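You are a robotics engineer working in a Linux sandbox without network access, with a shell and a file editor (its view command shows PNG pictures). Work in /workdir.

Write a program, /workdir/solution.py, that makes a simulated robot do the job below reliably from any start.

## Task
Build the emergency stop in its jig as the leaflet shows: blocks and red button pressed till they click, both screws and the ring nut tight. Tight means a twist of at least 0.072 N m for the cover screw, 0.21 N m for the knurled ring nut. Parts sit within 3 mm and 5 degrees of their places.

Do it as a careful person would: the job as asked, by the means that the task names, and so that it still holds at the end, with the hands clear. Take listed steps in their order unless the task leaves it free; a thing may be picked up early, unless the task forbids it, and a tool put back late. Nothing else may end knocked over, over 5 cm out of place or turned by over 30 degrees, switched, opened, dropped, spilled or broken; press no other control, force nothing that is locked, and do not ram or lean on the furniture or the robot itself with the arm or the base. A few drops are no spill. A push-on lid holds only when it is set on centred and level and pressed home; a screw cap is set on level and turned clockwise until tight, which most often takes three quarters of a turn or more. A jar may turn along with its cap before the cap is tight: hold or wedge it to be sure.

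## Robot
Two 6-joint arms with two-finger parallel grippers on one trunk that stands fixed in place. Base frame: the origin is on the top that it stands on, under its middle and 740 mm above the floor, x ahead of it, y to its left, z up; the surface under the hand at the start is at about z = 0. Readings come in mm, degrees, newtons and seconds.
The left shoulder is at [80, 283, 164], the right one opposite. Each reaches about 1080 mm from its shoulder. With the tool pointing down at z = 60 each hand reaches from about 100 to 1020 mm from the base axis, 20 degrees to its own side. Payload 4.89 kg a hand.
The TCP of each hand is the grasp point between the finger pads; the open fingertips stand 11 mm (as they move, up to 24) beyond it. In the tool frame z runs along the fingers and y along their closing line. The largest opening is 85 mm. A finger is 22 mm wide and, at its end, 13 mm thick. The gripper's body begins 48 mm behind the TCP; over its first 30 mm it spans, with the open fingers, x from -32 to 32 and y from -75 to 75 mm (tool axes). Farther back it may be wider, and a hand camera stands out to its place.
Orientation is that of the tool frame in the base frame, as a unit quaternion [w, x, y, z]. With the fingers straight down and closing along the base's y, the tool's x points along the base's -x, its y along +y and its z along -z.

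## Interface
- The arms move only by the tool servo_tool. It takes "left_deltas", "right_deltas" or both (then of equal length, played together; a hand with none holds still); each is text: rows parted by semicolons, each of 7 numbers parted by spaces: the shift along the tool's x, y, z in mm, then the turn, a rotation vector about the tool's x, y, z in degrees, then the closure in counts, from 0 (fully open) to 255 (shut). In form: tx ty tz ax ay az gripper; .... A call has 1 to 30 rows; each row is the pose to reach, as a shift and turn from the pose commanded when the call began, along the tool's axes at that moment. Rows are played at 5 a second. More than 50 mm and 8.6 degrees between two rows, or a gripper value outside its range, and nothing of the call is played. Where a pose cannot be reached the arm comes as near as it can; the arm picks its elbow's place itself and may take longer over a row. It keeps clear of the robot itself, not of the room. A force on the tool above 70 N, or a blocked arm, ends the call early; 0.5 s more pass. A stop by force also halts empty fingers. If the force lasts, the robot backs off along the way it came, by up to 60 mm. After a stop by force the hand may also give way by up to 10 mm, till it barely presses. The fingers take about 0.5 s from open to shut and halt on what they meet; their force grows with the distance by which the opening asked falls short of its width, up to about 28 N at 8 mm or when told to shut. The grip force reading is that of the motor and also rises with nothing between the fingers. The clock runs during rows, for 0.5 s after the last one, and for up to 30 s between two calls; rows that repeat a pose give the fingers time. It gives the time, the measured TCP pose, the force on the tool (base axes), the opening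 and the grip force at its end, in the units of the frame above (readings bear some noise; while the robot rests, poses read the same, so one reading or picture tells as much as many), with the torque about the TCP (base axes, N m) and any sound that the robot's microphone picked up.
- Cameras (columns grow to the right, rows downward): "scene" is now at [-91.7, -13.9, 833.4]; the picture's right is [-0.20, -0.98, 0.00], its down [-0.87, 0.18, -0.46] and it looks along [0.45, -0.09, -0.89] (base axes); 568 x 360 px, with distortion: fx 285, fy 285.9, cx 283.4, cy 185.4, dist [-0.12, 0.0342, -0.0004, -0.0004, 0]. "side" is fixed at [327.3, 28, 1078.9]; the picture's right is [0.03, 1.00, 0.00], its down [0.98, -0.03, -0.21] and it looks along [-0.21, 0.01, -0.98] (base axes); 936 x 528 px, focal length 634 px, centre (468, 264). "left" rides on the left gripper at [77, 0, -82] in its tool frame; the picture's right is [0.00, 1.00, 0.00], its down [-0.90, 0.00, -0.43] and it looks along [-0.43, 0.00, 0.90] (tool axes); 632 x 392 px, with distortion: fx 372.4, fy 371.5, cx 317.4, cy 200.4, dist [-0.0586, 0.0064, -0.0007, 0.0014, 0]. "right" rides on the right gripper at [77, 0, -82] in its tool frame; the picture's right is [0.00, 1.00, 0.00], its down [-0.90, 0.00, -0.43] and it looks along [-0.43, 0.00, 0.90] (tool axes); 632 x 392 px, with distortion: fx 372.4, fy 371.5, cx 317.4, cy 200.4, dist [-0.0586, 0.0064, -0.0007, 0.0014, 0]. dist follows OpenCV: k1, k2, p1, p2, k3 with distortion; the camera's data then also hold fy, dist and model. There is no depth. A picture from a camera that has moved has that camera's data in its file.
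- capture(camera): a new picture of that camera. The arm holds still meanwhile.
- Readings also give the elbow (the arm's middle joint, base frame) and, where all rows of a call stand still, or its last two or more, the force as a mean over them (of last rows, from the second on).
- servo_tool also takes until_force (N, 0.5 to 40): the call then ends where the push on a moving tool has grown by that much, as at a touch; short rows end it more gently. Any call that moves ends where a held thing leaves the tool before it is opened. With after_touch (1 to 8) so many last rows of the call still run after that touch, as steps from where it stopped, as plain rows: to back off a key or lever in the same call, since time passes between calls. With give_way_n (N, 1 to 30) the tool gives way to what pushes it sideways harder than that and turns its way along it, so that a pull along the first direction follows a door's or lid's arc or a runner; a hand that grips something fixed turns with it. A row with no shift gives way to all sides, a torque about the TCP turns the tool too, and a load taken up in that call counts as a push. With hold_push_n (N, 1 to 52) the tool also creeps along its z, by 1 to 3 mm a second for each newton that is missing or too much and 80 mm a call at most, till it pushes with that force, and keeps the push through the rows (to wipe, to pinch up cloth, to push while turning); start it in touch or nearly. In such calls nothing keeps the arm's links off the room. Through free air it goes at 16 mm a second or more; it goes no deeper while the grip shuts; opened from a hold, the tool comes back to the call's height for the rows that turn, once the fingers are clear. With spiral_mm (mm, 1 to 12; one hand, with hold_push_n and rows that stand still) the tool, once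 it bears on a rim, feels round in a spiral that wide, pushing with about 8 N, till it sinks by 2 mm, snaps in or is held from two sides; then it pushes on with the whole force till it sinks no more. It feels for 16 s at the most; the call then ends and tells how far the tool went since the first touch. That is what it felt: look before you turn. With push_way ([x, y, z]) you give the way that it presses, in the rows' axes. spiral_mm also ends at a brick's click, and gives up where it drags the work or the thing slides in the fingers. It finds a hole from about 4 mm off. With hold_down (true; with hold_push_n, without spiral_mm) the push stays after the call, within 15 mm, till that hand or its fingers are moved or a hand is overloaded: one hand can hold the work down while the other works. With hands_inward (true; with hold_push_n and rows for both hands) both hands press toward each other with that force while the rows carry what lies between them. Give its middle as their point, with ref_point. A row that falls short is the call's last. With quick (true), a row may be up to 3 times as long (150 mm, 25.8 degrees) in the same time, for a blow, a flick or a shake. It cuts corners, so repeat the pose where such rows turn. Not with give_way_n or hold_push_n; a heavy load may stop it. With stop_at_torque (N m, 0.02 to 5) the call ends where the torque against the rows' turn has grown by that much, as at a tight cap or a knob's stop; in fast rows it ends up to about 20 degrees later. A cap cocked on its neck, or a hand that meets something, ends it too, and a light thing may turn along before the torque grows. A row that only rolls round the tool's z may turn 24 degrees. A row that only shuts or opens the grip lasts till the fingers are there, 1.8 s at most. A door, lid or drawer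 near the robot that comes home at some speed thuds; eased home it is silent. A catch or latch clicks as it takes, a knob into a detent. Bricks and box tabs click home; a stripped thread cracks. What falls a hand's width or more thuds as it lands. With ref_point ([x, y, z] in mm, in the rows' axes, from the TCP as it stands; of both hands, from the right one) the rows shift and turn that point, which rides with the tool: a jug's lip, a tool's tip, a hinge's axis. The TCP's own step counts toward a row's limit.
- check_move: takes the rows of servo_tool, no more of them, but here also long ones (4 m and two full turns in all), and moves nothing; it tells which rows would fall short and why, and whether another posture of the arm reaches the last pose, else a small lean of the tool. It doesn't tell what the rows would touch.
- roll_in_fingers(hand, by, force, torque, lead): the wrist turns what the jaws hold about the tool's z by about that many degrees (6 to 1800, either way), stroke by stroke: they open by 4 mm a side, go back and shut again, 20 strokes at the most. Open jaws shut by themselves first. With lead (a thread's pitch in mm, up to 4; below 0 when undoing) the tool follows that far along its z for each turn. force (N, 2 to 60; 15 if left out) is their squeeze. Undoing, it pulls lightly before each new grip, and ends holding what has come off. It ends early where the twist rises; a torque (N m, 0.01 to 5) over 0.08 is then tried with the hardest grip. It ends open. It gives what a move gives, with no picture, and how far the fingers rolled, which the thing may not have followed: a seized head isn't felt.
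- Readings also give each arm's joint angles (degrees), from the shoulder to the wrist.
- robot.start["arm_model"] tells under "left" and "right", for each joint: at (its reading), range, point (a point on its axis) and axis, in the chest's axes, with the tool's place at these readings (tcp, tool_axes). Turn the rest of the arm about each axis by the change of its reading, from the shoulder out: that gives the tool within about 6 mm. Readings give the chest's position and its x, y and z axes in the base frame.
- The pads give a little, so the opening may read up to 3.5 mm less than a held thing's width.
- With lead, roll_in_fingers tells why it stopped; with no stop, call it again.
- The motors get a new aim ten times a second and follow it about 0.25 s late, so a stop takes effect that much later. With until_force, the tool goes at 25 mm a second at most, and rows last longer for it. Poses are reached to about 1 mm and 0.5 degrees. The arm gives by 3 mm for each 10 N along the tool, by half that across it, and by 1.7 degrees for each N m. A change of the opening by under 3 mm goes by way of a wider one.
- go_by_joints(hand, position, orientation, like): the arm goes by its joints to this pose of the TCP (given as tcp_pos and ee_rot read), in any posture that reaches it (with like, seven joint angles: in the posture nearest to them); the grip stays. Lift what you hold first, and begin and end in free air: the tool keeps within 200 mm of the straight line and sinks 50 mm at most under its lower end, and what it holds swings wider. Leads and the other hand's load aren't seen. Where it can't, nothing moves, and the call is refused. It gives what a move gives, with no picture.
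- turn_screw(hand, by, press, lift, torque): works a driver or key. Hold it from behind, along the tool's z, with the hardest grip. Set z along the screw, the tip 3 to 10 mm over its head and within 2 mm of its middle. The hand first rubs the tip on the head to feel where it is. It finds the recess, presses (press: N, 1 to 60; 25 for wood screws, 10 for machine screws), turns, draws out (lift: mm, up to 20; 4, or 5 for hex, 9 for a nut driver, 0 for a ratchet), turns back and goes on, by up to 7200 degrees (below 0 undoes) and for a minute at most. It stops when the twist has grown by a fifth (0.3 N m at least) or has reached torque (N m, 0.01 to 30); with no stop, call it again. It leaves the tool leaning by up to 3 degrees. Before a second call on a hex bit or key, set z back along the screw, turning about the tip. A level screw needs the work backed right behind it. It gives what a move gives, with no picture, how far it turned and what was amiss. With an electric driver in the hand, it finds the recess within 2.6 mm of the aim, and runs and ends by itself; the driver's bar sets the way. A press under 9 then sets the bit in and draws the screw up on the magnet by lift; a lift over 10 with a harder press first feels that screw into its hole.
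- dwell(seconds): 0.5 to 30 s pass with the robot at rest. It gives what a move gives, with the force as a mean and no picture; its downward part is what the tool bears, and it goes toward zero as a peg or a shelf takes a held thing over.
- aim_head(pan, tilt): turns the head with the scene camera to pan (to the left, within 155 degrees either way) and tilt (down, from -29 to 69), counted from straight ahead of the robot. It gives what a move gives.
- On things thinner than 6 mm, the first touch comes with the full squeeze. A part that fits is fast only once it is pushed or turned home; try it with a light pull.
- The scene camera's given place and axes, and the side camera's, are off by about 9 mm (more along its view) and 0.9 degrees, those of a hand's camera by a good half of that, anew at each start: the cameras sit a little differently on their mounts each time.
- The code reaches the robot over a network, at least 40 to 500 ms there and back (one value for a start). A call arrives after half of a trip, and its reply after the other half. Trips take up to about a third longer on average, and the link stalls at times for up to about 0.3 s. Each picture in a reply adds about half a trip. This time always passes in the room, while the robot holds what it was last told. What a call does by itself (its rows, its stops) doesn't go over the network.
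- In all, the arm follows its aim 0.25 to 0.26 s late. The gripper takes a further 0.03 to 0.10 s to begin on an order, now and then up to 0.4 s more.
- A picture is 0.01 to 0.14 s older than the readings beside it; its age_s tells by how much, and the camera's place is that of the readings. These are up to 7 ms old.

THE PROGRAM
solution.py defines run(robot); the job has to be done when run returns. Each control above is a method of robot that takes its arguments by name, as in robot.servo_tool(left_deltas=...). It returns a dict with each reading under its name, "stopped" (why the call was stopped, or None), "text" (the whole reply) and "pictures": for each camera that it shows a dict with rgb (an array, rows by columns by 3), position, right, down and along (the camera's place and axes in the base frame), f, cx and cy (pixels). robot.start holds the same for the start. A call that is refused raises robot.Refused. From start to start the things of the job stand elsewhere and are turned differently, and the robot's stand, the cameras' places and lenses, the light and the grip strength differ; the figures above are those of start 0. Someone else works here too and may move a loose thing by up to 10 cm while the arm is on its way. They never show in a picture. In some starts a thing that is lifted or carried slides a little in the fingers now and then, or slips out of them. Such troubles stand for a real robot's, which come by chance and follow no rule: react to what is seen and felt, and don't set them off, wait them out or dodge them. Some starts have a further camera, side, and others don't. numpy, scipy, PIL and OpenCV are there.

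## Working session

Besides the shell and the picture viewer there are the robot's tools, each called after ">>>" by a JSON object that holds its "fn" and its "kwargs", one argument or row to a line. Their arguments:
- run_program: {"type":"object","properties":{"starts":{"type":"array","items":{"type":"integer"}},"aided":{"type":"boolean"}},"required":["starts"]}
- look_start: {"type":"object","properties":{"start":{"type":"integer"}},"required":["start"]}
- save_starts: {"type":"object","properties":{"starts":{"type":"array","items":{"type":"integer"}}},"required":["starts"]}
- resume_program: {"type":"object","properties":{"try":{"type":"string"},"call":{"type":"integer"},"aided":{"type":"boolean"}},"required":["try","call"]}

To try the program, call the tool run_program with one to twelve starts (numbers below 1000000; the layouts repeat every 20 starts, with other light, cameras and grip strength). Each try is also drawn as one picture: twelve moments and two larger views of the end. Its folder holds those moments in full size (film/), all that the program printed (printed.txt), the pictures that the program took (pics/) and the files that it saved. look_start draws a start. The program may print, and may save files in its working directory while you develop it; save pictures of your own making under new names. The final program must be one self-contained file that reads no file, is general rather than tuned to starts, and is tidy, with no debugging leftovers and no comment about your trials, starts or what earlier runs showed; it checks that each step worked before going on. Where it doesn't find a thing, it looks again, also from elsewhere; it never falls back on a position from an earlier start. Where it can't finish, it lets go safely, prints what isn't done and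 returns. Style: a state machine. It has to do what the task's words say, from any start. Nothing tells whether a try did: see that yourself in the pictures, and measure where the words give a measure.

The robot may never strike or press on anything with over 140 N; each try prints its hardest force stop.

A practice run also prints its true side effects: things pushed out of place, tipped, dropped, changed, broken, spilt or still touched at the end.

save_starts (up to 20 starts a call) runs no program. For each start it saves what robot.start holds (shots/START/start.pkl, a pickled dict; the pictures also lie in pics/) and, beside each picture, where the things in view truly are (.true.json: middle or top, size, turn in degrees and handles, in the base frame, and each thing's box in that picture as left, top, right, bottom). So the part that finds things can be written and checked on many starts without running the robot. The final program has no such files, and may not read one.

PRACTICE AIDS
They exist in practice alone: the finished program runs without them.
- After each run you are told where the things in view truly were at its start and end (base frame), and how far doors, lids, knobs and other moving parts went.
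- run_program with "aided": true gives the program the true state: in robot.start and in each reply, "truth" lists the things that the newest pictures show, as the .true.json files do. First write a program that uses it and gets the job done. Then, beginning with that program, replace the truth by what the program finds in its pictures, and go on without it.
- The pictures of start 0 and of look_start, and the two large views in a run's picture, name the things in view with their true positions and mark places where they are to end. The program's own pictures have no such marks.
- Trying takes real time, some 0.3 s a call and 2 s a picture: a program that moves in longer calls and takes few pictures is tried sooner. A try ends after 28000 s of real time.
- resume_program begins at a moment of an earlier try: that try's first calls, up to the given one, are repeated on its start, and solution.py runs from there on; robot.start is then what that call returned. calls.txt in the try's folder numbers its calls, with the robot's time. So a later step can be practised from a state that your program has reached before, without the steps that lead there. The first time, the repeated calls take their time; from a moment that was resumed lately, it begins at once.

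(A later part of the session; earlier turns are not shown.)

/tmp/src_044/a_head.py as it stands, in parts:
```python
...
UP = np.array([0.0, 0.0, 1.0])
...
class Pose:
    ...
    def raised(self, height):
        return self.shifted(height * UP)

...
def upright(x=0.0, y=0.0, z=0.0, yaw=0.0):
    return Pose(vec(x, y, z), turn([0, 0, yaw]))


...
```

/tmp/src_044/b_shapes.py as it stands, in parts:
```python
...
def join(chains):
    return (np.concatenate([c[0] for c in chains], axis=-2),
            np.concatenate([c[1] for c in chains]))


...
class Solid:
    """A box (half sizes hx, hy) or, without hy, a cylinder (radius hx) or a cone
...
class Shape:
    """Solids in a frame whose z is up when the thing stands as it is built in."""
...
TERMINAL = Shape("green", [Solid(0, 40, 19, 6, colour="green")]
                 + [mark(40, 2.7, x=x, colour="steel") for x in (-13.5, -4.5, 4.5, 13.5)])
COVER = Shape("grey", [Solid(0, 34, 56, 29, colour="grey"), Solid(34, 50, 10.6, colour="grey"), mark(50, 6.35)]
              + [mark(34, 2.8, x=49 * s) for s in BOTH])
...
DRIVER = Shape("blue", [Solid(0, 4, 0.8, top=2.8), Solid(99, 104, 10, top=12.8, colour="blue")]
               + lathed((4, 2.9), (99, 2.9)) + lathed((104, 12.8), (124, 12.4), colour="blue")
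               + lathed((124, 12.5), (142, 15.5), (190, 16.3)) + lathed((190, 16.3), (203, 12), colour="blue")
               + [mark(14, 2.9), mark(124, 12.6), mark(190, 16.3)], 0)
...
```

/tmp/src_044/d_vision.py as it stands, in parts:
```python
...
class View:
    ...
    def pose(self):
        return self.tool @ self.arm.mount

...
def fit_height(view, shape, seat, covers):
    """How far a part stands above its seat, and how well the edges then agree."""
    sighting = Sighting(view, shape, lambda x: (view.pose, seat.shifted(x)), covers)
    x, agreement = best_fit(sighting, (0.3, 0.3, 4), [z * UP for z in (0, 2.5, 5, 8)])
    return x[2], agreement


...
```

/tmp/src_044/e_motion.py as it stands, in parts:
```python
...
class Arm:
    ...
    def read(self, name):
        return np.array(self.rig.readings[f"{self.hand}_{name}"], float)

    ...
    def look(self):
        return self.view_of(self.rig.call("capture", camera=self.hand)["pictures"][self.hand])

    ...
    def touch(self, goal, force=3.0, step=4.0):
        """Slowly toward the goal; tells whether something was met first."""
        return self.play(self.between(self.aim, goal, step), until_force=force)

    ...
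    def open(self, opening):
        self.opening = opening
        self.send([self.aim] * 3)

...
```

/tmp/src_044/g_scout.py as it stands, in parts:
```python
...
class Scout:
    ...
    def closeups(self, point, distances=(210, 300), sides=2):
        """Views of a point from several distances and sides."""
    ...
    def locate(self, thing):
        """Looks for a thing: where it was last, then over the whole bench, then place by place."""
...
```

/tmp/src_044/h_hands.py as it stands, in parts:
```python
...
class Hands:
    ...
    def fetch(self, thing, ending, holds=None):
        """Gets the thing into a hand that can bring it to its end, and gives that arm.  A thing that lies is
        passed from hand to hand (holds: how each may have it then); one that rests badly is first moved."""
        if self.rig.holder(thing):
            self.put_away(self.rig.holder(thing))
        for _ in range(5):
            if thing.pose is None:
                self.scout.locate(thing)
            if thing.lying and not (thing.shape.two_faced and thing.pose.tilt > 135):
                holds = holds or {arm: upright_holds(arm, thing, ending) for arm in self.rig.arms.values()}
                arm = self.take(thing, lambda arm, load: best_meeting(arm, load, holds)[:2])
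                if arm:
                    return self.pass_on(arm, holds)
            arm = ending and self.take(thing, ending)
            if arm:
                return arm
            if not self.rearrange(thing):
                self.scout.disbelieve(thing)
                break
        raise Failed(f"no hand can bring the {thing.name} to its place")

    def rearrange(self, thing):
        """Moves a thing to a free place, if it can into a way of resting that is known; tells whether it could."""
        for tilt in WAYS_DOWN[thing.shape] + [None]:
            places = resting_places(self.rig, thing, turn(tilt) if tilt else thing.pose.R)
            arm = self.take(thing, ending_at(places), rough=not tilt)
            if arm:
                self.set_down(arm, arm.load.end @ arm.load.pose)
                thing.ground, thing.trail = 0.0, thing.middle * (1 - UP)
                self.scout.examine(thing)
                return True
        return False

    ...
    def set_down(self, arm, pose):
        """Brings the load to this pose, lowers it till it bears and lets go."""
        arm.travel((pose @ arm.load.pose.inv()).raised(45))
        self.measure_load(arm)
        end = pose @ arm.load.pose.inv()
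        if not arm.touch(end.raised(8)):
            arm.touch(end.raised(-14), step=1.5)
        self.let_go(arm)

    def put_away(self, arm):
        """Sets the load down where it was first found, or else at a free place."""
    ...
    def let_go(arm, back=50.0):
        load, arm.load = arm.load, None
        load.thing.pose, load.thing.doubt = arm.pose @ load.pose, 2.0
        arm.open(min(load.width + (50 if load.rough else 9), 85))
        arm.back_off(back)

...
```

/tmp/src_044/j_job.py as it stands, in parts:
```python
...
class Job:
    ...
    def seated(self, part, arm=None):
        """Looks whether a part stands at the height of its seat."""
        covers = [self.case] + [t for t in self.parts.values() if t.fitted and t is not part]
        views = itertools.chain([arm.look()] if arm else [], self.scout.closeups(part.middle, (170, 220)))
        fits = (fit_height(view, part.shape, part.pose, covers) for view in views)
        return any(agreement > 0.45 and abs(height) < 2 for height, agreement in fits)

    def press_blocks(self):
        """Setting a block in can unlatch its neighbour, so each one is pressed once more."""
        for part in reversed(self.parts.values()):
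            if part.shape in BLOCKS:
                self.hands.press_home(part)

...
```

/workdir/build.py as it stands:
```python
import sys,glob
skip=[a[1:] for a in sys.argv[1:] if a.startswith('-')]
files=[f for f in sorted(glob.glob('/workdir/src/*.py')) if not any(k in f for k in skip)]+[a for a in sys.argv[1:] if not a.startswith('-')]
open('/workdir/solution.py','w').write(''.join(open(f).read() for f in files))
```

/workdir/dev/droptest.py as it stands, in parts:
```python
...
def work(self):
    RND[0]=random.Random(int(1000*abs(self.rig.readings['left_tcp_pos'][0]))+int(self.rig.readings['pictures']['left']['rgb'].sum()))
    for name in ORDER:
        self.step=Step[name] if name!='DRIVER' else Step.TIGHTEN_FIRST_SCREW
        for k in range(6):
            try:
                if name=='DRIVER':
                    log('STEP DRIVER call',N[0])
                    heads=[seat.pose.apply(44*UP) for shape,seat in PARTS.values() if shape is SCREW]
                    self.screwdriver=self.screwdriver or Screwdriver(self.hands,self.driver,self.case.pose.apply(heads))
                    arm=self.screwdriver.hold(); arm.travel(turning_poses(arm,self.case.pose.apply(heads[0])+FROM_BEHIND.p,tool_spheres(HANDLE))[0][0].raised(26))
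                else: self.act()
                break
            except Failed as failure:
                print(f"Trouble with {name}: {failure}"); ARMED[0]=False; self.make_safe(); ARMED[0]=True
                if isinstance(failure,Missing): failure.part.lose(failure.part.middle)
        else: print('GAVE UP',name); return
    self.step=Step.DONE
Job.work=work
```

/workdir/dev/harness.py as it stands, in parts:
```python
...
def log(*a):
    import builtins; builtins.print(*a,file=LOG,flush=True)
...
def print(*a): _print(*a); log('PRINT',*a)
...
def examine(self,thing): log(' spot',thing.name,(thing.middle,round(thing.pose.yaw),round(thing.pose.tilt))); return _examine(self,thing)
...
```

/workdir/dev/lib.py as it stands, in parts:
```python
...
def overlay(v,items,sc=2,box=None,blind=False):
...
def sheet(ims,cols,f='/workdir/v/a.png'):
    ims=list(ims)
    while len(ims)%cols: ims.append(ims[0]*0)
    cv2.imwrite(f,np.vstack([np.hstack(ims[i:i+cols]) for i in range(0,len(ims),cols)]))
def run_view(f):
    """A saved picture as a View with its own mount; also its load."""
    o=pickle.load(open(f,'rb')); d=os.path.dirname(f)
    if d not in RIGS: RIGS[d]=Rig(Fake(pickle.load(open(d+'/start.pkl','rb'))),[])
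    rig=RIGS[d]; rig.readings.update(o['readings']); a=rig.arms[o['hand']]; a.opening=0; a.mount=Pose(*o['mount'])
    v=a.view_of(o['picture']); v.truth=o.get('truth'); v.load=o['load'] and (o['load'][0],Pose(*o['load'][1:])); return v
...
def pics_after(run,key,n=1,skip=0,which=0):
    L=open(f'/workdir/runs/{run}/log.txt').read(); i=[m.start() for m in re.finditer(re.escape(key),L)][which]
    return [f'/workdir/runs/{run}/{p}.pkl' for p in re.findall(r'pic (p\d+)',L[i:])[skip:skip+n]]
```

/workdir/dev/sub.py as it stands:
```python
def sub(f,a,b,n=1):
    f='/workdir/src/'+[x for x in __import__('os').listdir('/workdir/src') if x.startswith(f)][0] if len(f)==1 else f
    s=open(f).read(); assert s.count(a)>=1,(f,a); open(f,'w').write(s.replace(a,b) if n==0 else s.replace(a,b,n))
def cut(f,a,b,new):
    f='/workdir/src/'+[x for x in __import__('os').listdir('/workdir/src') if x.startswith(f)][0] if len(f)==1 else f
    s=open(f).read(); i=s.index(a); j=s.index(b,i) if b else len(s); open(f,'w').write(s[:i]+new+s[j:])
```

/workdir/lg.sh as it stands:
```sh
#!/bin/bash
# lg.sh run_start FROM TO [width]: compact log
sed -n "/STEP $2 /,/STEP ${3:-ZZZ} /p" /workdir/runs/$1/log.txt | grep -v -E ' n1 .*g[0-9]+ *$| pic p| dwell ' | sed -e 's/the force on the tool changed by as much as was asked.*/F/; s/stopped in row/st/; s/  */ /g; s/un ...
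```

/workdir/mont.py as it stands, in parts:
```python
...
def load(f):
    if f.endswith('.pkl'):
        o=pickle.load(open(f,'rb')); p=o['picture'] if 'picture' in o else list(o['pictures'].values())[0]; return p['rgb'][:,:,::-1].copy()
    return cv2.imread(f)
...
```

>>> {"fn": "run_program", "kwargs": {
  "starts": [212,213,214,215,216,217,218,219,220,221,222,223]
}}

```text
start 212: the program ran to its end; ended at 1464 s after 567 calls; force stops 0; side effects: none; picture: runs/044_start212/film.png
truly, at the start (base frame, mm): switch cover middle [234.0, 420.0, 25.0], turned -156.0 degrees; legend ring middle [158.0, -165.0, 44.0], turned -90.0 degrees; contact block middle [227.0, 179.0, 21.0], turned -34.0 degrees; contact block middle [-6.0, 283.0, 21.0], turned 9.0 degrees; terminal block middle [93.0, 201.0, 20.0], turned -178.0 degrees; knurled ring nut middle [164.0, -254.0, 36.0], turned -58.0 degrees; mushroom button middle [95.0, -245.0, 38.0], turned 90.0 degrees; leaflet middle [477.0, 12.0, 133.0], turned -87.0 degrees; cross screwdriver middle [253.0, -75.0, 15.0], turned -101.0 degrees; switch case middle [130.0, 49.0, 20.0], turned -90.0 degrees
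truly, at the end (base frame, mm): switch cover middle [130.0, 49.0, 55.0], turned -90.0 degrees; legend ring middle [130.0, 49.0, 66.0], turned -100.0 degrees; contact block middle [130.0, 59.0, 31.0], turned -89.0 degrees; contact block middle [130.0, 41.0, 31.0], turned -90.0 degrees; terminal block middle [130.0, 19.0, 30.0], turned -90.0 degrees; cover screw middle [130.0, 1.0, 46.0], turned 120.0 degrees; cover screw middle [130.0, 99.0, 46.0], turned 115.0 degrees; knurled ring nut middle [130.0, 49.0, 73.0], turned 122.0 degrees; mushroom button middle [130.0, 49.0, 85.0], turned 90.0 degrees; switch case middle [130.0, 48.0, 20.0], turned -90.0 degrees; cross screwdriver middle [255.0, -77.0, 13.0], turned -99.0 degrees; leaflet middle [477.0, 12.0, 133.0], turned -87.0 degrees
Trouble with the cover: the cover has left the right hand
The emergency stop is built.

start 213: the program ran to its end; ended at 1339 s after 449 calls; force stops 0; side effects: none; picture: runs/044_start213/film.png
truly, at the start (base frame, mm): switch cover middle [291.0, 141.0, 25.0], turned 133.0 degrees; legend ring middle [158.0, -165.0, 44.0], turned -90.0 degrees; contact block middle [218.0, -35.0, 21.0], turned 118.0 degrees; contact block middle [64.0, 241.0, 21.0], turned -150.0 degrees; terminal block middle [46.0, 185.0, 20.0], turned 37.0 degrees; knurled ring nut middle [153.0, -226.0, 36.0], turned 95.0 degrees; mushroom button middle [95.0, -245.0, 38.0], turned 90.0 degrees; leaflet middle [523.0, 16.0, 133.0], turned -85.0 degrees; cross screwdriver middle [279.0, -126.0, 15.0], turned -83.0 degrees
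truly, at the end (base frame, mm): switch cover middle [130.0, 50.0, 55.0], turned -89.0 degrees; legend ring middle [130.0, 50.0, 66.0], turned -91.0 degrees; contact block middle [130.0, 59.0, 31.0], turned 90.0 degrees; contact block middle [130.0, 41.0, 31.0], turned 90.0 degrees; terminal block middle [130.0, 19.0, 30.0], turned 90.0 degrees; cover screw middle [130.0, 99.0, 46.0], turned 105.0 degrees; cover screw middle [130.0, 1.0, 46.0], turned -177.0 degrees; knurled ring nut middle [130.0, 50.0, 73.0], turned 56.0 degrees; mushroom button middle [130.0, 50.0, 85.0], turned 91.0 degrees; switch case middle [130.0, 49.0, 20.0], turned -90.0 degrees; cross screwdriver middle [281.0, -129.0, 13.0], turned -81.0 degrees; leaflet middle [523.0, 16.0, 133.0], turned -85.0 degrees
The emergency stop is built.

start 214: the program ran to its end; ended at 1611 s after 544 calls; force stops 0; side effects: none; picture: runs/044_start214/film.png
truly, at the start (base frame, mm): switch cover middle [271.0, 350.0, 25.0], turned -1.0 degrees; legend ring middle [158.0, -65.0, 44.0], turned -90.0 degrees; contact block middle [280.0, 128.0, 21.0], turned -174.0 degrees; contact block middle [-4.0, 159.0, 21.0], turned 168.0 degrees; terminal block middle [24.0, 259.0, 20.0], turned -56.0 degrees; knurled ring nut middle [161.0, -132.0, 36.0], turned 89.0 degrees; mushroom button middle [95.0, -145.0, 38.0], turned 90.0 degrees; leaflet middle [449.0, 42.0, 133.0], turned -82.0 degrees; cross screwdriver middle [246.0, -111.0, 15.0], turned -81.0 degrees
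truly, at the end (base frame, mm): switch cover middle [130.0, 150.0, 55.0], turned 90.0 degrees; legend ring middle [129.0, 150.0, 66.0], turned -92.0 degrees; contact block middle [130.0, 141.0, 31.0], turned 90.0 degrees; contact block middle [130.0, 159.0, 31.0], turned 90.0 degrees; terminal block middle [130.0, 119.0, 30.0], turned -90.0 degrees; cover screw middle [130.0, 199.0, 46.0], turned 105.0 degrees; cover screw middle [130.0, 101.0, 46.0], turned 104.0 degrees; knurled ring nut middle [130.0, 150.0, 73.0], turned -40.0 degrees; mushroom button middle [130.0, 150.0, 85.0], turned 90.0 degrees; switch case middle [130.0, 148.0, 20.0], turned -90.0 degrees; leaflet middle [449.0, 42.0, 133.0], turned -82.0 degrees; cross screwdriver middle [250.0, -115.0, 13.0], turned -80.0 degrees
The emergency stop is built.

start 215: the program ran to its end; ended at 1370 s after 509 calls; force stops 0; side effects: none; picture: runs/044_start215/film.png
truly, at the start (base frame, mm): switch cover middle [98.0, 230.0, 25.0], turned -22.0 degrees; legend ring middle [158.0, -165.0, 44.0], turned -90.0 degrees; contact block middle [232.0, -23.0, 21.0], turned 145.0 degrees; contact block middle [228.0, 194.0, 21.0], turned 27.0 degrees; terminal block middle [226.0, 47.0, 20.0], turned 173.0 degrees; knurled ring nut middle [160.0, -238.0, 36.0], turned -9.0 degrees; mushroom button middle [95.0, -245.0, 38.0], turned 90.0 degrees; leaflet middle [481.0, 126.0, 133.0], turned -98.0 degrees; cross screwdriver middle [266.0, -199.0, 15.0], turned -99.0 degrees
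truly, at the end (base frame, mm): switch cover middle [131.0, 51.0, 55.0], turned 90.0 degrees; legend ring middle [130.0, 51.0, 66.0], turned -91.0 degrees; contact block middle [130.0, 59.0, 31.0], turned 90.0 degrees; contact block middle [130.0, 41.0, 31.0], turned 91.0 degrees; terminal block middle [130.0, 19.0, 30.0], turned 90.0 degrees; cover screw middle [130.0, 99.0, 46.0], turned 107.0 degrees; cover screw middle [130.0, 1.0, 46.0], turned 107.0 degrees; knurled ring nut middle [131.0, 51.0, 73.0], turned 159.0 degrees; mushroom button middle [131.0, 51.0, 85.0], turned 90.0 degrees; switch case middle [130.0, 49.0, 20.0], turned -90.0 degrees; cross screwdriver middle [266.0, -203.0, 13.0], turned -97.0 degrees; leaflet middle [481.0, 126.0, 133.0], turned -98.0 degrees
The emergency stop is built.

start 216: the program ran to its end; ended at 1372 s after 424 calls; force stops 0; side effects: none; picture: runs/044_start216/film.png
truly, at the start (base frame, mm): switch cover middle [90.0, -115.0, 25.0], turned 49.0 degrees; legend ring middle [192.0, 215.0, 44.0], turned 90.0 degrees; contact block middle [253.0, -402.0, 21.0], turned -58.0 degrees; contact block middle [317.0, -174.0, 21.0], turned 114.0 degrees; terminal block middle [218.0, 97.0, 20.0], turned 54.0 degrees; knurled ring nut middle [188.0, 280.0, 36.0], turned -126.0 degrees; mushroom button middle [255.0, 295.0, 38.0], turned -90.0 degrees
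truly, at the end (base frame, mm): switch cover middle [219.0, 0.0, 55.0], turned 90.0 degrees; legend ring middle [219.0, 0.0, 66.0], turned 89.0 degrees; contact block middle [220.0, 9.0, 31.0], turned -90.0 degrees; contact block middle [220.0, -9.0, 31.0], turned -90.0 degrees; terminal block middle [220.0, 31.0, 30.0], turned 90.0 degrees; cover screw middle [220.0, 49.0, 46.0], turned 103.0 degrees; cover screw middle [220.0, -49.0, 46.0], turned 109.0 degrees; knurled ring nut middle [219.0, 0.0, 73.0], turned 66.0 degrees; mushroom button middle [219.0, 0.0, 85.0], turned -89.0 degrees; switch case middle [220.0, 1.0, 20.0], turned 90.0 degrees; cross screwdriver middle [86.0, 245.0, 8.0], turned 70.0 degrees; leaflet middle [-174.0, 49.0, 133.0], turned 86.0 degrees
Trouble with putting the screwdriver back: the screwdriver could not be passed from hand to hand
The emergency stop is built.

start 217: the program ran to its end; ended at 1407 s after 480 calls; force stops 0; side effects: none; picture: runs/044_start217/film.png
truly, at the start (base frame, mm): switch cover middle [267.0, -263.0, 25.0], turned -63.0 degrees; legend ring middle [142.0, 165.0, 44.0], turned 90.0 degrees; contact block middle [315.0, -386.0, 21.0], turned 92.0 degrees; contact block middle [105.0, -292.0, 21.0], turned 167.0 degrees; terminal block middle [84.0, -178.0, 20.0], turned 117.0 degrees; knurled ring nut middle [146.0, 248.0, 36.0], turned 27.0 degrees; mushroom button middle [205.0, 245.0, 38.0], turned -90.0 degrees
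truly, at the end (base frame, mm): switch cover middle [170.0, -50.0, 55.0], turned -90.0 degrees; legend ring middle [170.0, -50.0, 66.0], turned 89.0 degrees; contact block middle [170.0, -41.0, 31.0], turned 90.0 degrees; terminal block middle [170.0, -19.0, 30.0], turned -90.0 degrees; cover screw middle [169.0, -99.0, 46.0], turned 108.0 degrees; cover screw middle [170.0, -1.0, 46.0], turned 107.0 degrees; knurled ring nut middle [170.0, -50.0, 73.0], turned -139.0 degrees; mushroom button middle [170.0, -50.0, 85.0], turned -90.0 degrees; switch case middle [170.0, -48.0, 20.0], turned 90.0 degrees; cross screwdriver middle [22.0, 207.0, 15.0], turned 63.0 degrees; leaflet middle [-189.0, 82.0, 133.0], turned 94.0 degrees
The emergency stop is built.

start 218: the program ran to its end; ended at 1943 s after 791 calls; force stops 0; side effects: none; picture: runs/044_start218/film.png
truly, at the start (base frame, mm): switch cover middle [263.0, 54.0, 25.0], turned 52.0 degrees; legend ring middle [158.0, -165.0, 44.0], turned -90.0 degrees; contact block middle [62.0, 242.0, 21.0], turned 28.0 degrees; contact block middle [217.0, 215.0, 21.0], turned -34.0 degrees; terminal block middle [31.0, 87.0, 20.0], turned 19.0 degrees; knurled ring nut middle [154.0, -241.0, 36.0], turned 73.0 degrees; mushroom button middle [95.0, -245.0, 38.0], turned 90.0 degrees; leaflet middle [517.0, 54.0, 133.0], turned -87.0 degrees; cross screwdriver middle [307.0, -180.0, 15.0], turned -55.0 degrees
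truly, at the end (base frame, mm): switch cover middle [130.0, 51.0, 55.0], turned 90.0 degrees; legend ring middle [129.0, 51.0, 66.0], turned -90.0 degrees; contact block middle [130.0, 41.0, 31.0], turned -90.0 degrees; contact block middle [130.0, 59.0, 31.0], turned 90.0 degrees; terminal block middle [130.0, 19.0, 30.0], turned 90.0 degrees; cover screw middle [130.0, 1.0, 46.0], turned 105.0 degrees; cover screw middle [130.0, 99.0, 46.0], turned 104.0 degrees; knurled ring nut middle [130.0, 51.0, 73.0], turned -124.0 degrees; mushroom button middle [130.0, 51.0, 85.0], turned 91.0 degrees; switch case middle [130.0, 49.0, 20.0], turned -90.0 degrees; cross screwdriver middle [311.0, -185.0, 15.0], turned -54.0 degrees; leaflet middle [517.0, 54.0, 133.0], turned -87.0 degrees
Trouble with pressing the blocks home: the terminal block is not in its seat
Trouble with the terminal block: the terminal block does not go into its place
Trouble with pressing the blocks home: the terminal block is not in its seat
The emergency stop is built.

start 219: the program ran to its end; ended at 1306 s after 525 calls; force stops 0; side effects: none; picture: runs/044_start219/film.png
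truly, at the start (base frame, mm): switch cover middle [161.0, 244.0, 25.0], turned -97.0 degrees; legend ring middle [158.0, -165.0, 44.0], turned -90.0 degrees; contact block middle [334.0, 222.0, 21.0], turned 28.0 degrees; contact block middle [234.0, 153.0, 21.0], turned -123.0 degrees; terminal block middle [270.0, 2.0, 20.0], turned -40.0 degrees; knurled ring nut middle [155.0, -238.0, 36.0], turned 91.0 degrees; mushroom button middle [95.0, -245.0, 38.0], turned 90.0 degrees; leaflet middle [512.0, 101.0, 133.0], turned -82.0 degrees
truly, at the end (base frame, mm): switch cover middle [130.0, 50.0, 55.0], turned 90.0 degrees; legend ring middle [130.0, 49.0, 66.0], turned -91.0 degrees; contact block middle [130.0, 41.0, 31.0], turned -90.0 degrees; contact block middle [130.0, 59.0, 31.0], turned 90.0 degrees; terminal block middle [130.0, 19.0, 30.0], turned -90.0 degrees; cover screw middle [130.0, 1.0, 46.0], turned 43.0 degrees; cover screw middle [130.0, 99.0, 46.0], turned 107.0 degrees; knurled ring nut middle [130.0, 50.0, 73.0], turned 46.0 degrees; mushroom button middle [130.0, 50.0, 85.0], turned 91.0 degrees; switch case middle [130.0, 48.0, 20.0], turned -90.0 degrees; cross screwdriver middle [239.0, -178.0, 13.0], turned -96.0 degrees; leaflet middle [512.0, 101.0, 133.0], turned -82.0 degrees
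The emergency stop is built.

start 220: the program ran to its end; ended at 1496 s after 535 calls; force stops 0; side effects: none; picture: runs/044_start220/film.png
truly, at the start (base frame, mm): switch cover middle [317.0, 147.0, 25.0], turned 95.0 degrees; legend ring middle [158.0, -165.0, 44.0], turned -90.0 degrees; contact block middle [142.0, 218.0, 21.0], turned 6.0 degrees; contact block middle [210.0, -35.0, 21.0], turned 177.0 degrees; terminal block middle [121.0, 266.0, 20.0], turned 94.0 degrees; knurled ring nut middle [147.0, -228.0, 36.0], turned 93.0 degrees; mushroom button middle [95.0, -245.0, 38.0], turned 90.0 degrees; leaflet middle [506.0, 51.0, 133.0], turned -87.0 degrees; cross screwdriver middle [295.0, -153.0, 15.0], turned -75.0 degrees; switch case middle [130.0, 49.0, 20.0], turned -90.0 degrees
truly, at the end (base frame, mm): switch cover middle [130.0, 51.0, 55.0], turned 90.0 degrees; legend ring middle [130.0, 51.0, 66.0], turned -91.0 degrees; contact block middle [130.0, 41.0, 31.0], turned 90.0 degrees; contact block middle [130.0, 59.0, 31.0], turned 90.0 degrees; terminal block middle [130.0, 19.0, 30.0], turned -90.0 degrees; cover screw middle [130.0, 99.0, 46.0], turned 107.0 degrees; cover screw middle [130.0, 1.0, 46.0], turned 115.0 degrees; knurled ring nut middle [130.0, 51.0, 73.0], turned -98.0 degrees; mushroom button middle [130.0, 51.0, 85.0], turned 90.0 degrees; switch case middle [130.0, 49.0, 20.0], turned -90.0 degrees; cross screwdriver middle [297.0, -158.0, 13.0], turned -74.0 degrees; leaflet middle [506.0, 51.0, 133.0], turned -87.0 degrees
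Trouble with the cover: the cover has left the right hand
The emergency stop is built.

start 221: the program ran to its end; ended at 1317 s after 499 calls; force stops 0; side effects: none; picture: runs/044_start221/film.png
truly, at the start (base frame, mm): switch cover middle [160.0, 231.0, 25.0], turned 14.0 degrees; legend ring middle [158.0, -165.0, 44.0], turned -90.0 degrees; contact block middle [273.0, 197.0, 21.0], turned -135.0 degrees; contact block middle [302.0, 373.0, 21.0], turned -1.0 degrees; terminal block middle [28.0, 253.0, 20.0], turned 35.0 degrees; knurled ring nut middle [158.0, -239.0, 36.0], turned 87.0 degrees; mushroom button middle [95.0, -245.0, 38.0], turned 90.0 degrees; leaflet middle [475.0, 84.0, 133.0], turned -72.0 degrees; cross screwdriver middle [265.0, -181.0, 15.0], turned -83.0 degrees; switch case middle [130.0, 49.0, 20.0], turned -90.0 degrees
truly, at the end (base frame, mm): switch cover middle [130.0, 50.0, 55.0], turned 90.0 degrees; legend ring middle [129.0, 51.0, 66.0], turned -89.0 degrees; contact block middle [130.0, 59.0, 31.0], turned -90.0 degrees; contact block middle [130.0, 41.0, 31.0], turned -89.0 degrees; terminal block middle [130.0, 19.0, 30.0], turned -90.0 degrees; cover screw middle [130.0, 1.0, 46.0], turned 108.0 degrees; cover screw middle [130.0, 99.0, 46.0], turned 106.0 degrees; knurled ring nut middle [130.0, 50.0, 73.0], turned 107.0 degrees; mushroom button middle [130.0, 50.0, 85.0], turned 91.0 degrees; switch case middle [130.0, 49.0, 20.0], turned -90.0 degrees; cross screwdriver middle [267.0, -181.0, 13.0], turned -81.0 degrees; leaflet middle [475.0, 84.0, 133.0], turned -72.0 degrees
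Trouble with the second contact block: the second contact block has left the right hand
The emergency stop is built.

start 222: the program ran to its end; ended at 1271 s after 400 calls; force stops 0; side effects: none; picture: runs/044_start222/film.png
truly, at the start (base frame, mm): switch cover middle [32.0, -181.0, 25.0], turned 91.0 degrees; legend ring middle [142.0, 165.0, 44.0], turned 90.0 degrees; contact block middle [287.0, -156.0, 21.0], turned 77.0 degrees; contact block middle [-49.0, -133.0, 21.0], turned 75.0 degrees; terminal block middle [265.0, -93.0, 20.0], turned -158.0 degrees; knurled ring nut middle [141.0, 256.0, 36.0], turned -96.0 degrees; mushroom button middle [205.0, 245.0, 38.0], turned -90.0 degrees
truly, at the end (base frame, mm): switch cover middle [169.0, -50.0, 55.0], turned 90.0 degrees; legend ring middle [170.0, -51.0, 66.0], turned 89.0 degrees; contact block middle [170.0, -41.0, 31.0], turned 90.0 degrees; contact block middle [170.0, -59.0, 31.0], turned -90.0 degrees; terminal block middle [170.0, -19.0, 30.0], turned -90.0 degrees; cover screw middle [170.0, -1.0, 46.0], turned 122.0 degrees; cover screw middle [170.0, -99.0, 46.0], turned 113.0 degrees; knurled ring nut middle [169.0, -50.0, 73.0], turned 108.0 degrees; mushroom button middle [169.0, -50.0, 85.0], turned -90.0 degrees; switch case middle [170.0, -49.0, 20.0], turned 90.0 degrees; cross screwdriver middle [57.0, 198.0, 15.0], turned 77.0 degrees; leaflet middle [-196.0, -12.0, 133.0], turned 90.0 degrees
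The emergency stop is built.

start 223: the program ran to its end; ended at 1499 s after 511 calls; force stops 0; side effects: none; picture: runs/044_start223/film.png
truly, at the start (base frame, mm): switch cover middle [179.0, 265.0, 25.0], turned -65.0 degrees; legend ring middle [158.0, -165.0, 44.0], turned -90.0 degrees; contact block middle [16.0, 130.0, 21.0], turned -22.0 degrees; contact block middle [265.0, 68.0, 21.0], turned 130.0 degrees; terminal block middle [82.0, 302.0, 20.0], turned -158.0 degrees; knurled ring nut middle [161.0, -239.0, 36.0], turned 93.0 degrees; mushroom button middle [95.0, -245.0, 38.0], turned 90.0 degrees; leaflet middle [519.0, 36.0, 133.0], turned -95.0 degrees; switch case middle [130.0, 49.0, 20.0], turned -90.0 degrees; cross screwdriver middle [256.0, -220.0, 15.0], turned -103.0 degrees
truly, at the end (base frame, mm): switch cover middle [131.0, 50.0, 55.0], turned 90.0 degrees; legend ring middle [131.0, 49.0, 66.0], turned -90.0 degrees; contact block middle [130.0, 59.0, 31.0], turned -90.0 degrees; contact block middle [130.0, 41.0, 31.0], turned 90.0 degrees; terminal block middle [130.0, 19.0, 30.0], turned -90.0 degrees; cover screw middle [130.0, 1.0, 46.0], turned -131.0 degrees; cover screw middle [130.0, 99.0, 46.0], turned 105.0 degrees; knurled ring nut middle [131.0, 50.0, 73.0], turned -11.0 degrees; mushroom button middle [131.0, 50.0, 85.0], turned 90.0 degrees; switch case middle [130.0, 48.0, 20.0], turned -90.0 degrees; cross screwdriver middle [255.0, -222.0, 13.0], turned -101.0 degrees; leaflet middle [519.0, 36.0, 133.0], turned -95.0 degrees
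Trouble with the first contact block: the first contact block has left the right hand
The emergency stop is built.
```

```bash
cd /workdir; for d in runs/044_*; do echo -n "${d: -3}: "; python3 - $d <<'EOF'
import re,sys
L=open(sys.argv[1]+'/log.txt').read(); out=[]
for s in ('TIGHTEN_FIRST_SCREW','TIGHTEN_SECOND_SCREW'):
    seg=L[L.rindex('STEP '+s):]; seg=seg[:seg.index('STEP',5)]; T=[float(x) for x in re.findall(r' twist (\S+)',seg)]
    out.append(f"n{len(T)} "+' '.join(f'{t-T[0]:.2f}' for t in T[-6:]))
seg=L[L.rindex('STEP TIGHTEN_NUT'):]; seg=seg[:seg.index('STEP',5)]
print(' | '.join(out),'| nut',re.findall(r'fingers rolled: (\d+)',seg))
EOF
done; ./lg.sh 044_start217 SECOND_CONTACT COVER 150 | grep -E "STEP|TAP|height|uf': 18" | cut -c1-150
```

```text
212: n12 0.01 0.04 0.10 0.11 0.16 -0.02 | n9 0.04 0.10 0.02 0.01 0.14 0.02 | nut ['360', '360', '360', '22', '2']
213: n12 0.04 0.01 0.08 0.11 0.14 -0.00 | n8 0.00 0.10 0.12 0.13 0.15 -0.01 | nut ['360', '360', '360', '17', '2']
214: n14 -0.01 0.01 0.09 0.12 0.14 -0.00 | n15 0.01 -0.01 -0.00 0.12 0.15 -0.00 | nut ['360', '360', '360', '2', '2']
215: n11 0.01 0.04 0.02 0.12 0.14 0.01 | n12 0.03 0.08 0.11 0.13 0.17 0.01 | nut ['360', '360', '360', '8', '2']
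216: n9 0.07 0.10 0.10 0.13 0.16 0.02 | n7 0.01 0.02 0.09 0.12 0.14 -0.01 | nut ['360', '360', '360', '1', '2']
217: n8 0.02 0.02 0.09 0.11 0.16 -0.01 | n8 0.03 0.04 0.12 0.13 0.15 -0.00 | nut ['360', '360', '360', '2', '1']
218: n11 0.00 0.02 0.11 0.11 0.16 -0.01 | n10 0.11 0.13 -0.01 0.03 0.16 0.00 | nut ['360', '360', '360', '2', '2']
219: n14 0.11 0.13 -0.01 0.00 0.15 -0.00 | n11 -0.01 0.03 0.01 0.10 0.15 -0.02 | nut ['360', '360', '360', '22', '2']
220: n13 0.04 0.03 0.05 0.10 0.14 0.04 | n12 0.09 0.00 0.01 0.10 0.15 -0.00 | nut ['360', '360', '333', '2']
221: n11 -0.00 0.07 0.08 0.13 0.14 0.01 | n10 0.08 -0.01 0.01 0.12 0.14 0.02 | nut ['360', '360', '360', '2', '2']
222: n7 0.03 0.03 0.07 0.11 0.15 0.02 | n9 0.05 -0.00 0.03 0.11 0.14 0.02 | nut ['360', '360', '360', '11', '2']
223: n10 0.02 0.00 0.01 0.13 0.14 -0.00 | n12 0.04 0.03 0.10 0.10 0.16 -0.00 | nut ['360', '360', '360', '11', '2']
STEP SECOND_CONTACT call 62 t178 real 335
 TAP second contact block True from [1. 0.3 9.8] to [ 0.2 -0.2 0.9] tool[-0.2 0.2 -0. ]
 height 0.6 a0.96
STEP TERMINAL call 104 t302 real 551
 TAP terminal block False from [0.1 1.5 9.3] to [0.2 0.1 5.2] tool[-0.1 -0.2 -0. ]
 TAP terminal block True from [0.1 0.7 9.5] to [-0.3 1.6 0.4] tool[-1.6 0.3 0. ]
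 height 0.7 a0.69
STEP PRESS_BLOCKS call 122 t339 real 608
 #125 t345 l n11 [170. -16.7 74.6] y90 l0.2 F[0.3 0.1 1.2] w11.9 g0 {'uf': 18} st 8 (left hand): F
 #131 t355 l n11 [169.9 -61.2 74.5] y90 l0.3 F[-0.1 -0.3 0.7] w11.9 g0 {'uf': 18} st 10 (left hand): F
 #135 t362 l n11 [169.7 -39. 74.6] y90 l0.2 F[ 0.3 -0.1 1.4] w11.9 g0 {'uf': 18} st 9 (left hand): F
STEP COVER call 136 t364 real 637
```

```bash
cd /workdir; ./lg.sh 044_start218 TERMINAL COVER 170 | grep -E "STEP|TAP|height|uf': 18|PRINT|examine|confirm|grip|held" | cut -c1-150 | awk '/TAP/{n++; if(n>5 && $0 !~ /True/) next} {print}' | head -60
```

```text
STEP TERMINAL call 70 t190 real 318
 grip terminal block right y20 l16 w38 o47.0 c151 end [130.1 27.3 58.9] y90 l16
 confirm terminal block [31.4 87.4 20. ] y109.3 t0 
 held terminal block d[-0.6 -0.1 1.5] rot[ 0.3 0.3 -0.2] a0.80 at[-5.3 -0.2 50. ] tilt 0.6 
 TAP terminal block True from [ 0.8 -0.6 9.2] to [ 0.4 -0.2 -1.5] tool[ 0.1 -0.4 0. ]
 height 6.0 a0.53
 height 7.3 a0.35
 height -0.1 a0.43
 height -0.1 a0.51
STEP PRESS_BLOCKS call 90 t233 real 405
 #94 t241 r n14 [129.8 16.9 84.1] y-90 l0.2 F[ 0. -0.2 0.4] w12.5 g1 {'uf': 18} st 6 (right hand): F
 #99 t254 r n15 [130.3 17. 84.2] y90 l0.3 F[-0.4 0.2 1.9] w12.5 g0 {'uf': 18} st 7 (right hand): F
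 #105 t267 l n15 [129.6 17.1 84.4] y-90 l0.1 F[0. 0.2 2.1] w12.3 g0 {'uf': 18} st 6 (left hand): F
 #110 t280 l n15 [130.4 16.1 84.1] y90 l0.2 F[-0.3 -0.6 1.9] w12.3 g0 {'uf': 18} st 7 (left hand): F
PRINT Trouble with pressing the blocks home: the terminal block is not in its seat
STEP TERMINAL call 111 t281 real 469
 examine terminal block [129.8 19.6 39.7] y-0.7 t6 
 grip terminal block left y-91 l0 w38 o56.0 c103 end [130.1 24.6 59.4] y90 l6
 confirm terminal block [130.1 19.9 39.7] y0.4 t6 
 held terminal block d[-0.3 0.3 0.6] rot[-0.6 -0.8 0.3] a0.60 at[ 0.5 0.5 49.6] tilt 1.0 
 TAP terminal block False from [ 0.5 0.1 14.8] to [ 0.4 -0.4 12. ] tool[ 0.4 -0.4 0.1]
 TAP terminal block False from [-0.5 0.5 14.9] to [-1. -0.2 11.9] tool[0.2 1. 0. ]
 TAP terminal block False from [ 0.5 -1.2 15.8] to [ 0.3 -1.4 12.1] tool[ 1.4 -0.3 0.2]
 TAP terminal block False from [ 0.6 1.3 15.4] to [ 0.4 0.5 11.9] tool[-0.5 -0.4 -0.1]
 held terminal block d[-0.1 -0.1 0.3] rot[0.1 0.1 0.1] a0.58 at[ 0.4 0.4 49.8] tilt 0.2 
 held terminal block d[-0.6 0.1 0.4] rot[-0.4 -0.8 -0.2] a0.59 at[-0.4 0.7 50.2] tilt 1.0 
 held terminal block d[-0.7 0.1 0.4] rot[-0.4 -1.3 0. ] a0.63 at[-1.6 0.9 50.6] tilt 1.4 
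 held terminal block d[ 0.1 -0.1 0.3] rot[0.2 0.1 0.1] a0.67 at[-1.4 0.7 50.9] tilt 0.7 
PRINT Trouble with the terminal block: the terminal block does not go into its place
 held terminal block d[-2.8 0.3 -1.8] rot[-0.5 -8. -0.6] a0.65 at[-7. 1.3 48.5] tilt 8.4 
STEP TERMINAL call 274 t567 real 950
 grip terminal block left y-90 l0 w38 o56.0 c75 end [130.1 23.1 59.5] y-90 l0
 confirm terminal block [ 279.5 -279. 28.5] y1.2 t0 
 held terminal block d[-1.4 0.5 4.7] rot[-1.3 1. -0.6] a0.60 at[-4.9 1. 52.4] tilt 1.7 
 held terminal block d[-0.7 -0.2 1.1] rot[ 0.1 -1. 0.1] a0.72 at[-6. 0.8 53.5] tilt 4.0 
 held terminal block d[-0.4 0.2 -0.2] rot[-0.6 0.8 0.1] a0.62 at[-6.1 1.2 53.3] tilt 0.8 
 TAP terminal block True from [ 1.1 0.5 14.7] to [1.2 0.5 1.3] tool[ 0.5 1.2 -0. ]
 height 1.2 a0.64
STEP PRESS_BLOCKS call 358 t712 real 1163
 #362 t719 l n11 [129.8 16.9 77.4] y-90 l0.2 F[-0.3 0.7 0.8] w11.6 g0 {'uf': 18} st 7 (left hand): F
 #368 t732 r n11 [129.9 17.6 77.6] y90 l0.3 F[ 0.3 -1. 1.7] w12.5 g0 {'uf': 18} st 7 (right hand): F
 #374 t748 l n11 [129.9 16.5 77.5] y90 l0.2 F[ 0.6 -0.1 2.3] w11.6 g0 {'uf': 18} st 7 (left hand): F
 #380 t764 r n11 [130.4 16.8 77.5] y-90 l0.0 F[-0.4 -0.7 1.3] w12.5 g0 {'uf': 18} st 7 (right hand): F
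PRINT Trouble with pressing the blocks home: the terminal block is not in its seat
STEP TERMINAL call 381 t766 real 1217
 examine terminal block [131. 22.9 32.7] y-0.2 t8 
 grip terminal block right y-90 l2 w38 o56.0 c110 end [130.1 25.2 59.3] y-90 l8
 confirm terminal block [131. 22.8 32.7] y-0.4 t8 
 held terminal block d[-0.1 -0.6 0.5] rot[ 2.2 -0.3 -0. ] a0.64 at[ 0.5 -1.3 48.9] tilt 2.1 
 TAP terminal block True from [-1. -1.8 17. ] to [-0.3 -1.8 0.6] tool[-1.8 -0.3 0.2]
 height 1.0 a0.82
STEP PRESS_BLOCKS call 427 t876 real 1383
 #432 t884 r n11 [129.8 16.8 74.3] y-90 l0.2 F[ 0.3 -0.3 1.2] w11.9 g0 {'uf': 18} heard: snap | st 9 (right hand): F
 #436 t892 r n11 [130.6 61.9 74.5] y-90 l0.1 F[ 0. -0.2 1.3] w11.6 g0 {'uf': 18} st 9 (right hand): F
 #441 t901 r n11 [130.5 38.8 74.6] y-90 l0.4 F[0.5 0.4 1.1] w11.6 g0 {'uf': 18} st 9 (right hand): F
STEP COVER call 442 t902 real 1410
```

```bash
cd /workdir; sed -n '/STEP TERMINAL call 70/,/STEP PRESS/p' runs/044_start218/log.txt | grep -A9 -B4 "TAP" | sed 's/the force on the tool changed.*//; s/  */ /g' | cut -c1-150; echo; ./lg.sh 044_start216 RETURN_DRIVER RING 150 | head -40;  python3 - <<'EOF'
exec(open('/workdir/dev/lib.py').read())
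P=pics_after('044_start218','TAP terminal block True',4); print(P)
sheet([overlay(run_view(p),[(Shape('x',[Solid(0,1,1)]),upright(130,19,50))],1,300) for p in P],4)
EOF
```

```text
 #78 t212 servo r n1 [130.2 27.7 111.9] y90 l15.7 F[-0.3 -0.3 0.1] w38.1 g42 
 #79 t215 servo r n11 [130.9 26.8 68.6] y90 l15.7 F[-0.9 -0.1 -0.1] w38.1 g41 {'until_force': 3.0} 
 #80 t216 servo r n1 [130.9 26.8 68.7] y90 l15.7 F[ 0.1 -0.3 0.2] w38.1 g42 
 #81 t219 servo r n12 [130.5 27.4 58. ] y90 l15.8 F[ 0. -0.2 1.4] w38.1 g41 {'until_force': 12} heard: snap | stopped in row 12 (right hand): 
 TAP terminal block True from [ 0.8 -0.6 9.2] to [ 0.4 -0.2 -1.5] tool[ 0.1 -0.4 0. ]
 #82 t220 servo r n3 [130.4 27.4 57.6] y90 l15.8 F[-0.8 0.6 -0.9] w47.1 g0 
 #83 t222 servo r n3 [130.8 41. 105.8] y90 l15.8 F[ 0.1 -0.5 -0.1] w46.8 g0 
 #84 pic p024 right
 height 6.0 a0.53
 #85 t225 servo r n5 [129.7 35.2 94.3] y90 l0.3 F[0.1 0. 0.4] w85.3 g0 
 #86 pic p025 right
 height 7.3 a0.35
 #87 t230 servo r n14 [145.7 19.2 94.1] y0 l0.3 F[0.7 0.2 0.9] w85.3 g0 
 #88 pic p026 right

STEP RETURN_DRIVER call 325 t1020 real 1648
 #326 t1038 l n24 [254.2 -54.9 266.8] y-9 l25.1 F[ 0.2 -0.3 -0.4] w33.2 g34 
 #327 t1043 l n21 [281.9 -59.1 277.7] y120 l44.2 F[-0.4 -0.1 -0.8] w33.2 g34 
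 held screwdriver d[ 0.1 -0.2 -0.8] rot[ 0.2 -0.2 0. ] a0.63 at[ -1.9 0.1 177.1] tilt 42.8 
 #329 t1047 r n10 [ 330.6 -142.5 318.7] y-61 l44.4 F[-0.3 -0.3 -0.6] w49.1 g0 
 #330 t1052 r n22 [298.7 -90.6 264.3] y-60 l44.8 F[-0.2 -0.3 -1.1] w49.1 g0 {'uf': 4} st 22 (right hand): F
 #331 t1054 r n3 [298.7 -90.6 264.3] y-60 l44.8 F[ 0.1 -0.6 0.4] w49.1 g0 
 #332 t1056 r n4 [ 329.4 -141.5 320.2] y-61 l44.8 F[-0.4 0.1 -0.5] w49.1 g0 
PRINT Trouble with putting the screwdriver back: the screwdriver could not be passed from hand to hand
 #333 t1072 r n11 [ 283.2 -233. 430. ] y-38 l0.2 F[-0.4 0.3 -0.3] w49.1 g0 
 #334 t1074 l n3 [282.1 -59.2 277.8] y120 l44.2 F[ 0.1 -0.3 -0.9] w33.2 g34 
 held screwdriver d[ 0.2 -0.1 -0.6] rot[-0. -0.2 -0. ] a0.69 at[ -2.1 0.1 176.4] tilt 42.5 
 #336 t1078 r n11 [ 329.1 -142. 320.6] y-60 l45.1 F[-0.8 0.2 -0.2] w49.1 g0 
 #337 t1084 r n22 [298.9 -89.7 260.3] y-60 l45.1 F[-0.2 0.3 0.1] w49.1 g0 {'uf': 4} 
 #340 t1087 r n3 [299.8 -89.4 261.6] y-60 l44.9 F[-0.3 -1.3 1.4] w33.0 g35 
 #341 t1089 l n3 [282.1 -59.1 277.4] y120 l44.2 F[ 0.2 -0.3 -0.1] w52.0 g0 
 #342 t1091 l n4 [253. -6.7 338.3] y120 l44.3 F[-0.4 -0.2 -0.5] w52.0 g0 
 #343 t1092 r n3 [299.8 -89.1 261.1] y-60 l44.8 F[0. 0.6 0. ] w33.0 g35 
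 #344 t1098 l n20 [-83.2 168.8 430.6] y28 l0.2 F[ 0.2 -0.3 -0.4] w52.0 g0 
 #345 t1104 r n25 [ 70.2 200.9 70. ] y71 l0.3 F[ 0.8 -6.6 -1.3] w33.0 g35 
 held screwdriver d[ 0.3 0.5 -1.9] rot[ 0.2 -2.3 0.2] a0.54 at[-140.1 0.2 11.6] tilt 89.4 
 #347 t1109 r n10 [ 72.3 202.9 34.2] y72 l2.0 F[ 0.5 0.3 -0.9] w33.0 g35 {'uf': 3.0} 
 #348 t1111 r n15 [ 71.7 203.6 28.2] y72 l2.0 F[-0.2 0.9 0.3] w33.0 g34 {'uf': 3.0} st 6 (right hand): F
 #349 t1113 r n3 [ 71.7 203.6 28.2] y72 l2.5 F[-1. -0.5 1. ] w42.1 g0 
 #350 t1115 r n3 [ 72.6 204. 78.7] y72 l2.5 F[ 0.3 0. -0.7] w42.1 g0 
 confirm screwdriver [ 83.4 241.2 15.7] y70.5 t88 
STEP RETURN_DRIVER call 351 t1115 real 1791
STEP RING call 351 t1115 real 1791
['/workdir/runs/044_start218/p024.pkl', '/workdir/runs/044_start218/p025.pkl', '/workdir/runs/044_start218/p026.pkl', '/workdir/runs/044_start218/p027.pkl']
```

View /workdir/v/a.png

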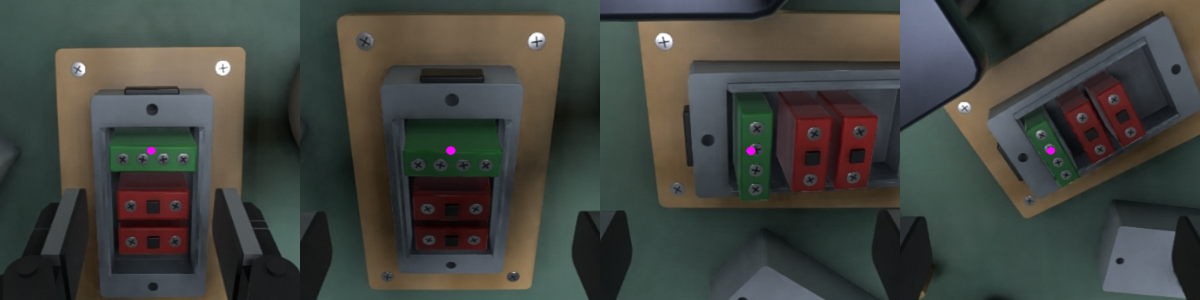

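```bash
cd /workdir; for d in runs/044_* runs/042_*; do awk '/^STEP/{s=$2; if(o!="") {if (n>1 || bad) print o}; o=""; n=0; bad=0} /^ height/{o=(o==""?s":":o) " " $2 "/" $3; n++}' $d/log.txt; done | tr '\n' ';'; echo; cat runs/044_*/log.txt | awk '/^STEP/{s=$2} /^ height/{a=substr($3,2); if(!(s in lo)||a<lo[s]) lo[s]=a; h=($2<0?-$2:$2); if(h>hi[s]) hi[s]=h} END{for(k in lo) printf "%s a>=%s h<=%s; ",k,lo[k],hi[k]}'
python3 - <<'EOF'
exec(open('/workdir/dev/sub.py').read())
cut('j',"        views = itertools.chain([arm.look()] if arm","    def press_blocks",'''        needed = 0.45       # a view must agree better than those that have said otherwise
        for view in itertools.chain([arm.look()] if arm else [], self.scout.closeups(part.middle, (170, 220))):
            height, agreement = fit_height(view, part.shape, part.pose, covers)
            if abs(height) < 2 and agreement > needed:
                return True
            needed = max(needed, agreement)
        return False

''')
sub('h',"load.thing.pose, load.thing.doubt = arm.pose @ load.pose, 2.0","load.thing.pose, load.thing.doubt = arm.pose @ load.pose, 3.0")
sub('h',"""        for _ in range(5):
            if thing.pose is None:
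                self.scout.locate(thing)
""","""        for _ in range(5):
            if thing.pose is None or thing.doubt > 2 and not self.scout.examine(thing):
                self.scout.locate(thing)
""")
sub('h',"""                thing.ground, thing.trail = 0.0, thing.middle * (1 - UP)
                self.scout.examine(thing)
""","")
sub('h',"""            arm.touch(end.raised(-14), step=1.5)
        self.let_go(arm)
""","""            arm.touch(end.raised(-14), step=1.5)
        arm.load.thing.ground, arm.load.thing.trail = ground, pose.p * (1 - UP)
        self.let_go(arm)
""")
EOF
grep -n "ground" src/h_hands.py src/i_driver.py src/j_job.py
```

```text
TERMINAL: 6.0/a0.53 7.3/a0.35 -0.1/a0.43 -0.1/a0.51;RING: -2.9/a0.64 -3.4/a0.61 -1.0/a0.83;TERMINAL: -1.7/a0.35 -2.8/a0.57 -1.6/a0.44 -1.3/a0.48;SECOND_CONTACT: -0.3/a0.22 6.4/a0.27 1.3/a0.19 3.0/a0.15 -1.2/a0.22;TERMINAL: -2.2/a0.77 -0.7/a0.78;
SECOND_CONTACT a>=0.70 h<=1.7; FIRST_CONTACT a>=0.65 h<=0.8; TERMINAL a>=0.35 h<=7.3; INSPECT a>=0.58 h<=1.2; BUTTON a>=0.67 h<=1.3; COVER a>=0.65 h<=1.0; RING a>=0.61 h<=3.4; src/h_hands.py:159:        arm.load.thing.ground, arm.load.thing.trail = ground, pose.p * (1 - UP)
```

```bash
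cd /workdir; python3 - <<'EOF'
exec(open('/workdir/dev/sub.py').read())
sub('h',"thing.trail = ground, pose.p","thing.trail = 0.0, pose.p")
sub('j',"if abs(height) < 2 and agreement > needed:","if -3.5 < height < 2 and agreement > needed:")
open('/workdir/dev/testA.py','w').write("""ORDER='SURVEY CALIBRATE INVENTORY FIRST_CONTACT SECOND_CONTACT TERMINAL COVER FIRST_SCREW SECOND_SCREW DRIVER RETURN_DRIVER'.split()
PLAN={'second contact block':1,'terminal block':1,'first screw':1,'second screw':1,'screwdriver':2}
TRIALS={}
""")
sub('/workdir/dev/droptest.py',"for k in range(6):","for k in range(5):")
sub('/workdir/dev/droptest.py',"        else: print('GAVE UP',name); return","""        else:
            print('GAVE UP',name)
            if 'SCREW' not in name: return""")
sub('/workdir/dev/droptest.py',"        for k in range(5):\n            try:","        t0=self.rig.readings['t']\n        for k in range(5):\n            if self.rig.readings['t']>t0+550: continue\n            try:")
EOF
python3 build.py dev/harness.py dev/droptest.py dev/testA.py && python3 -c "import solution"
```

```text
(no output)
```

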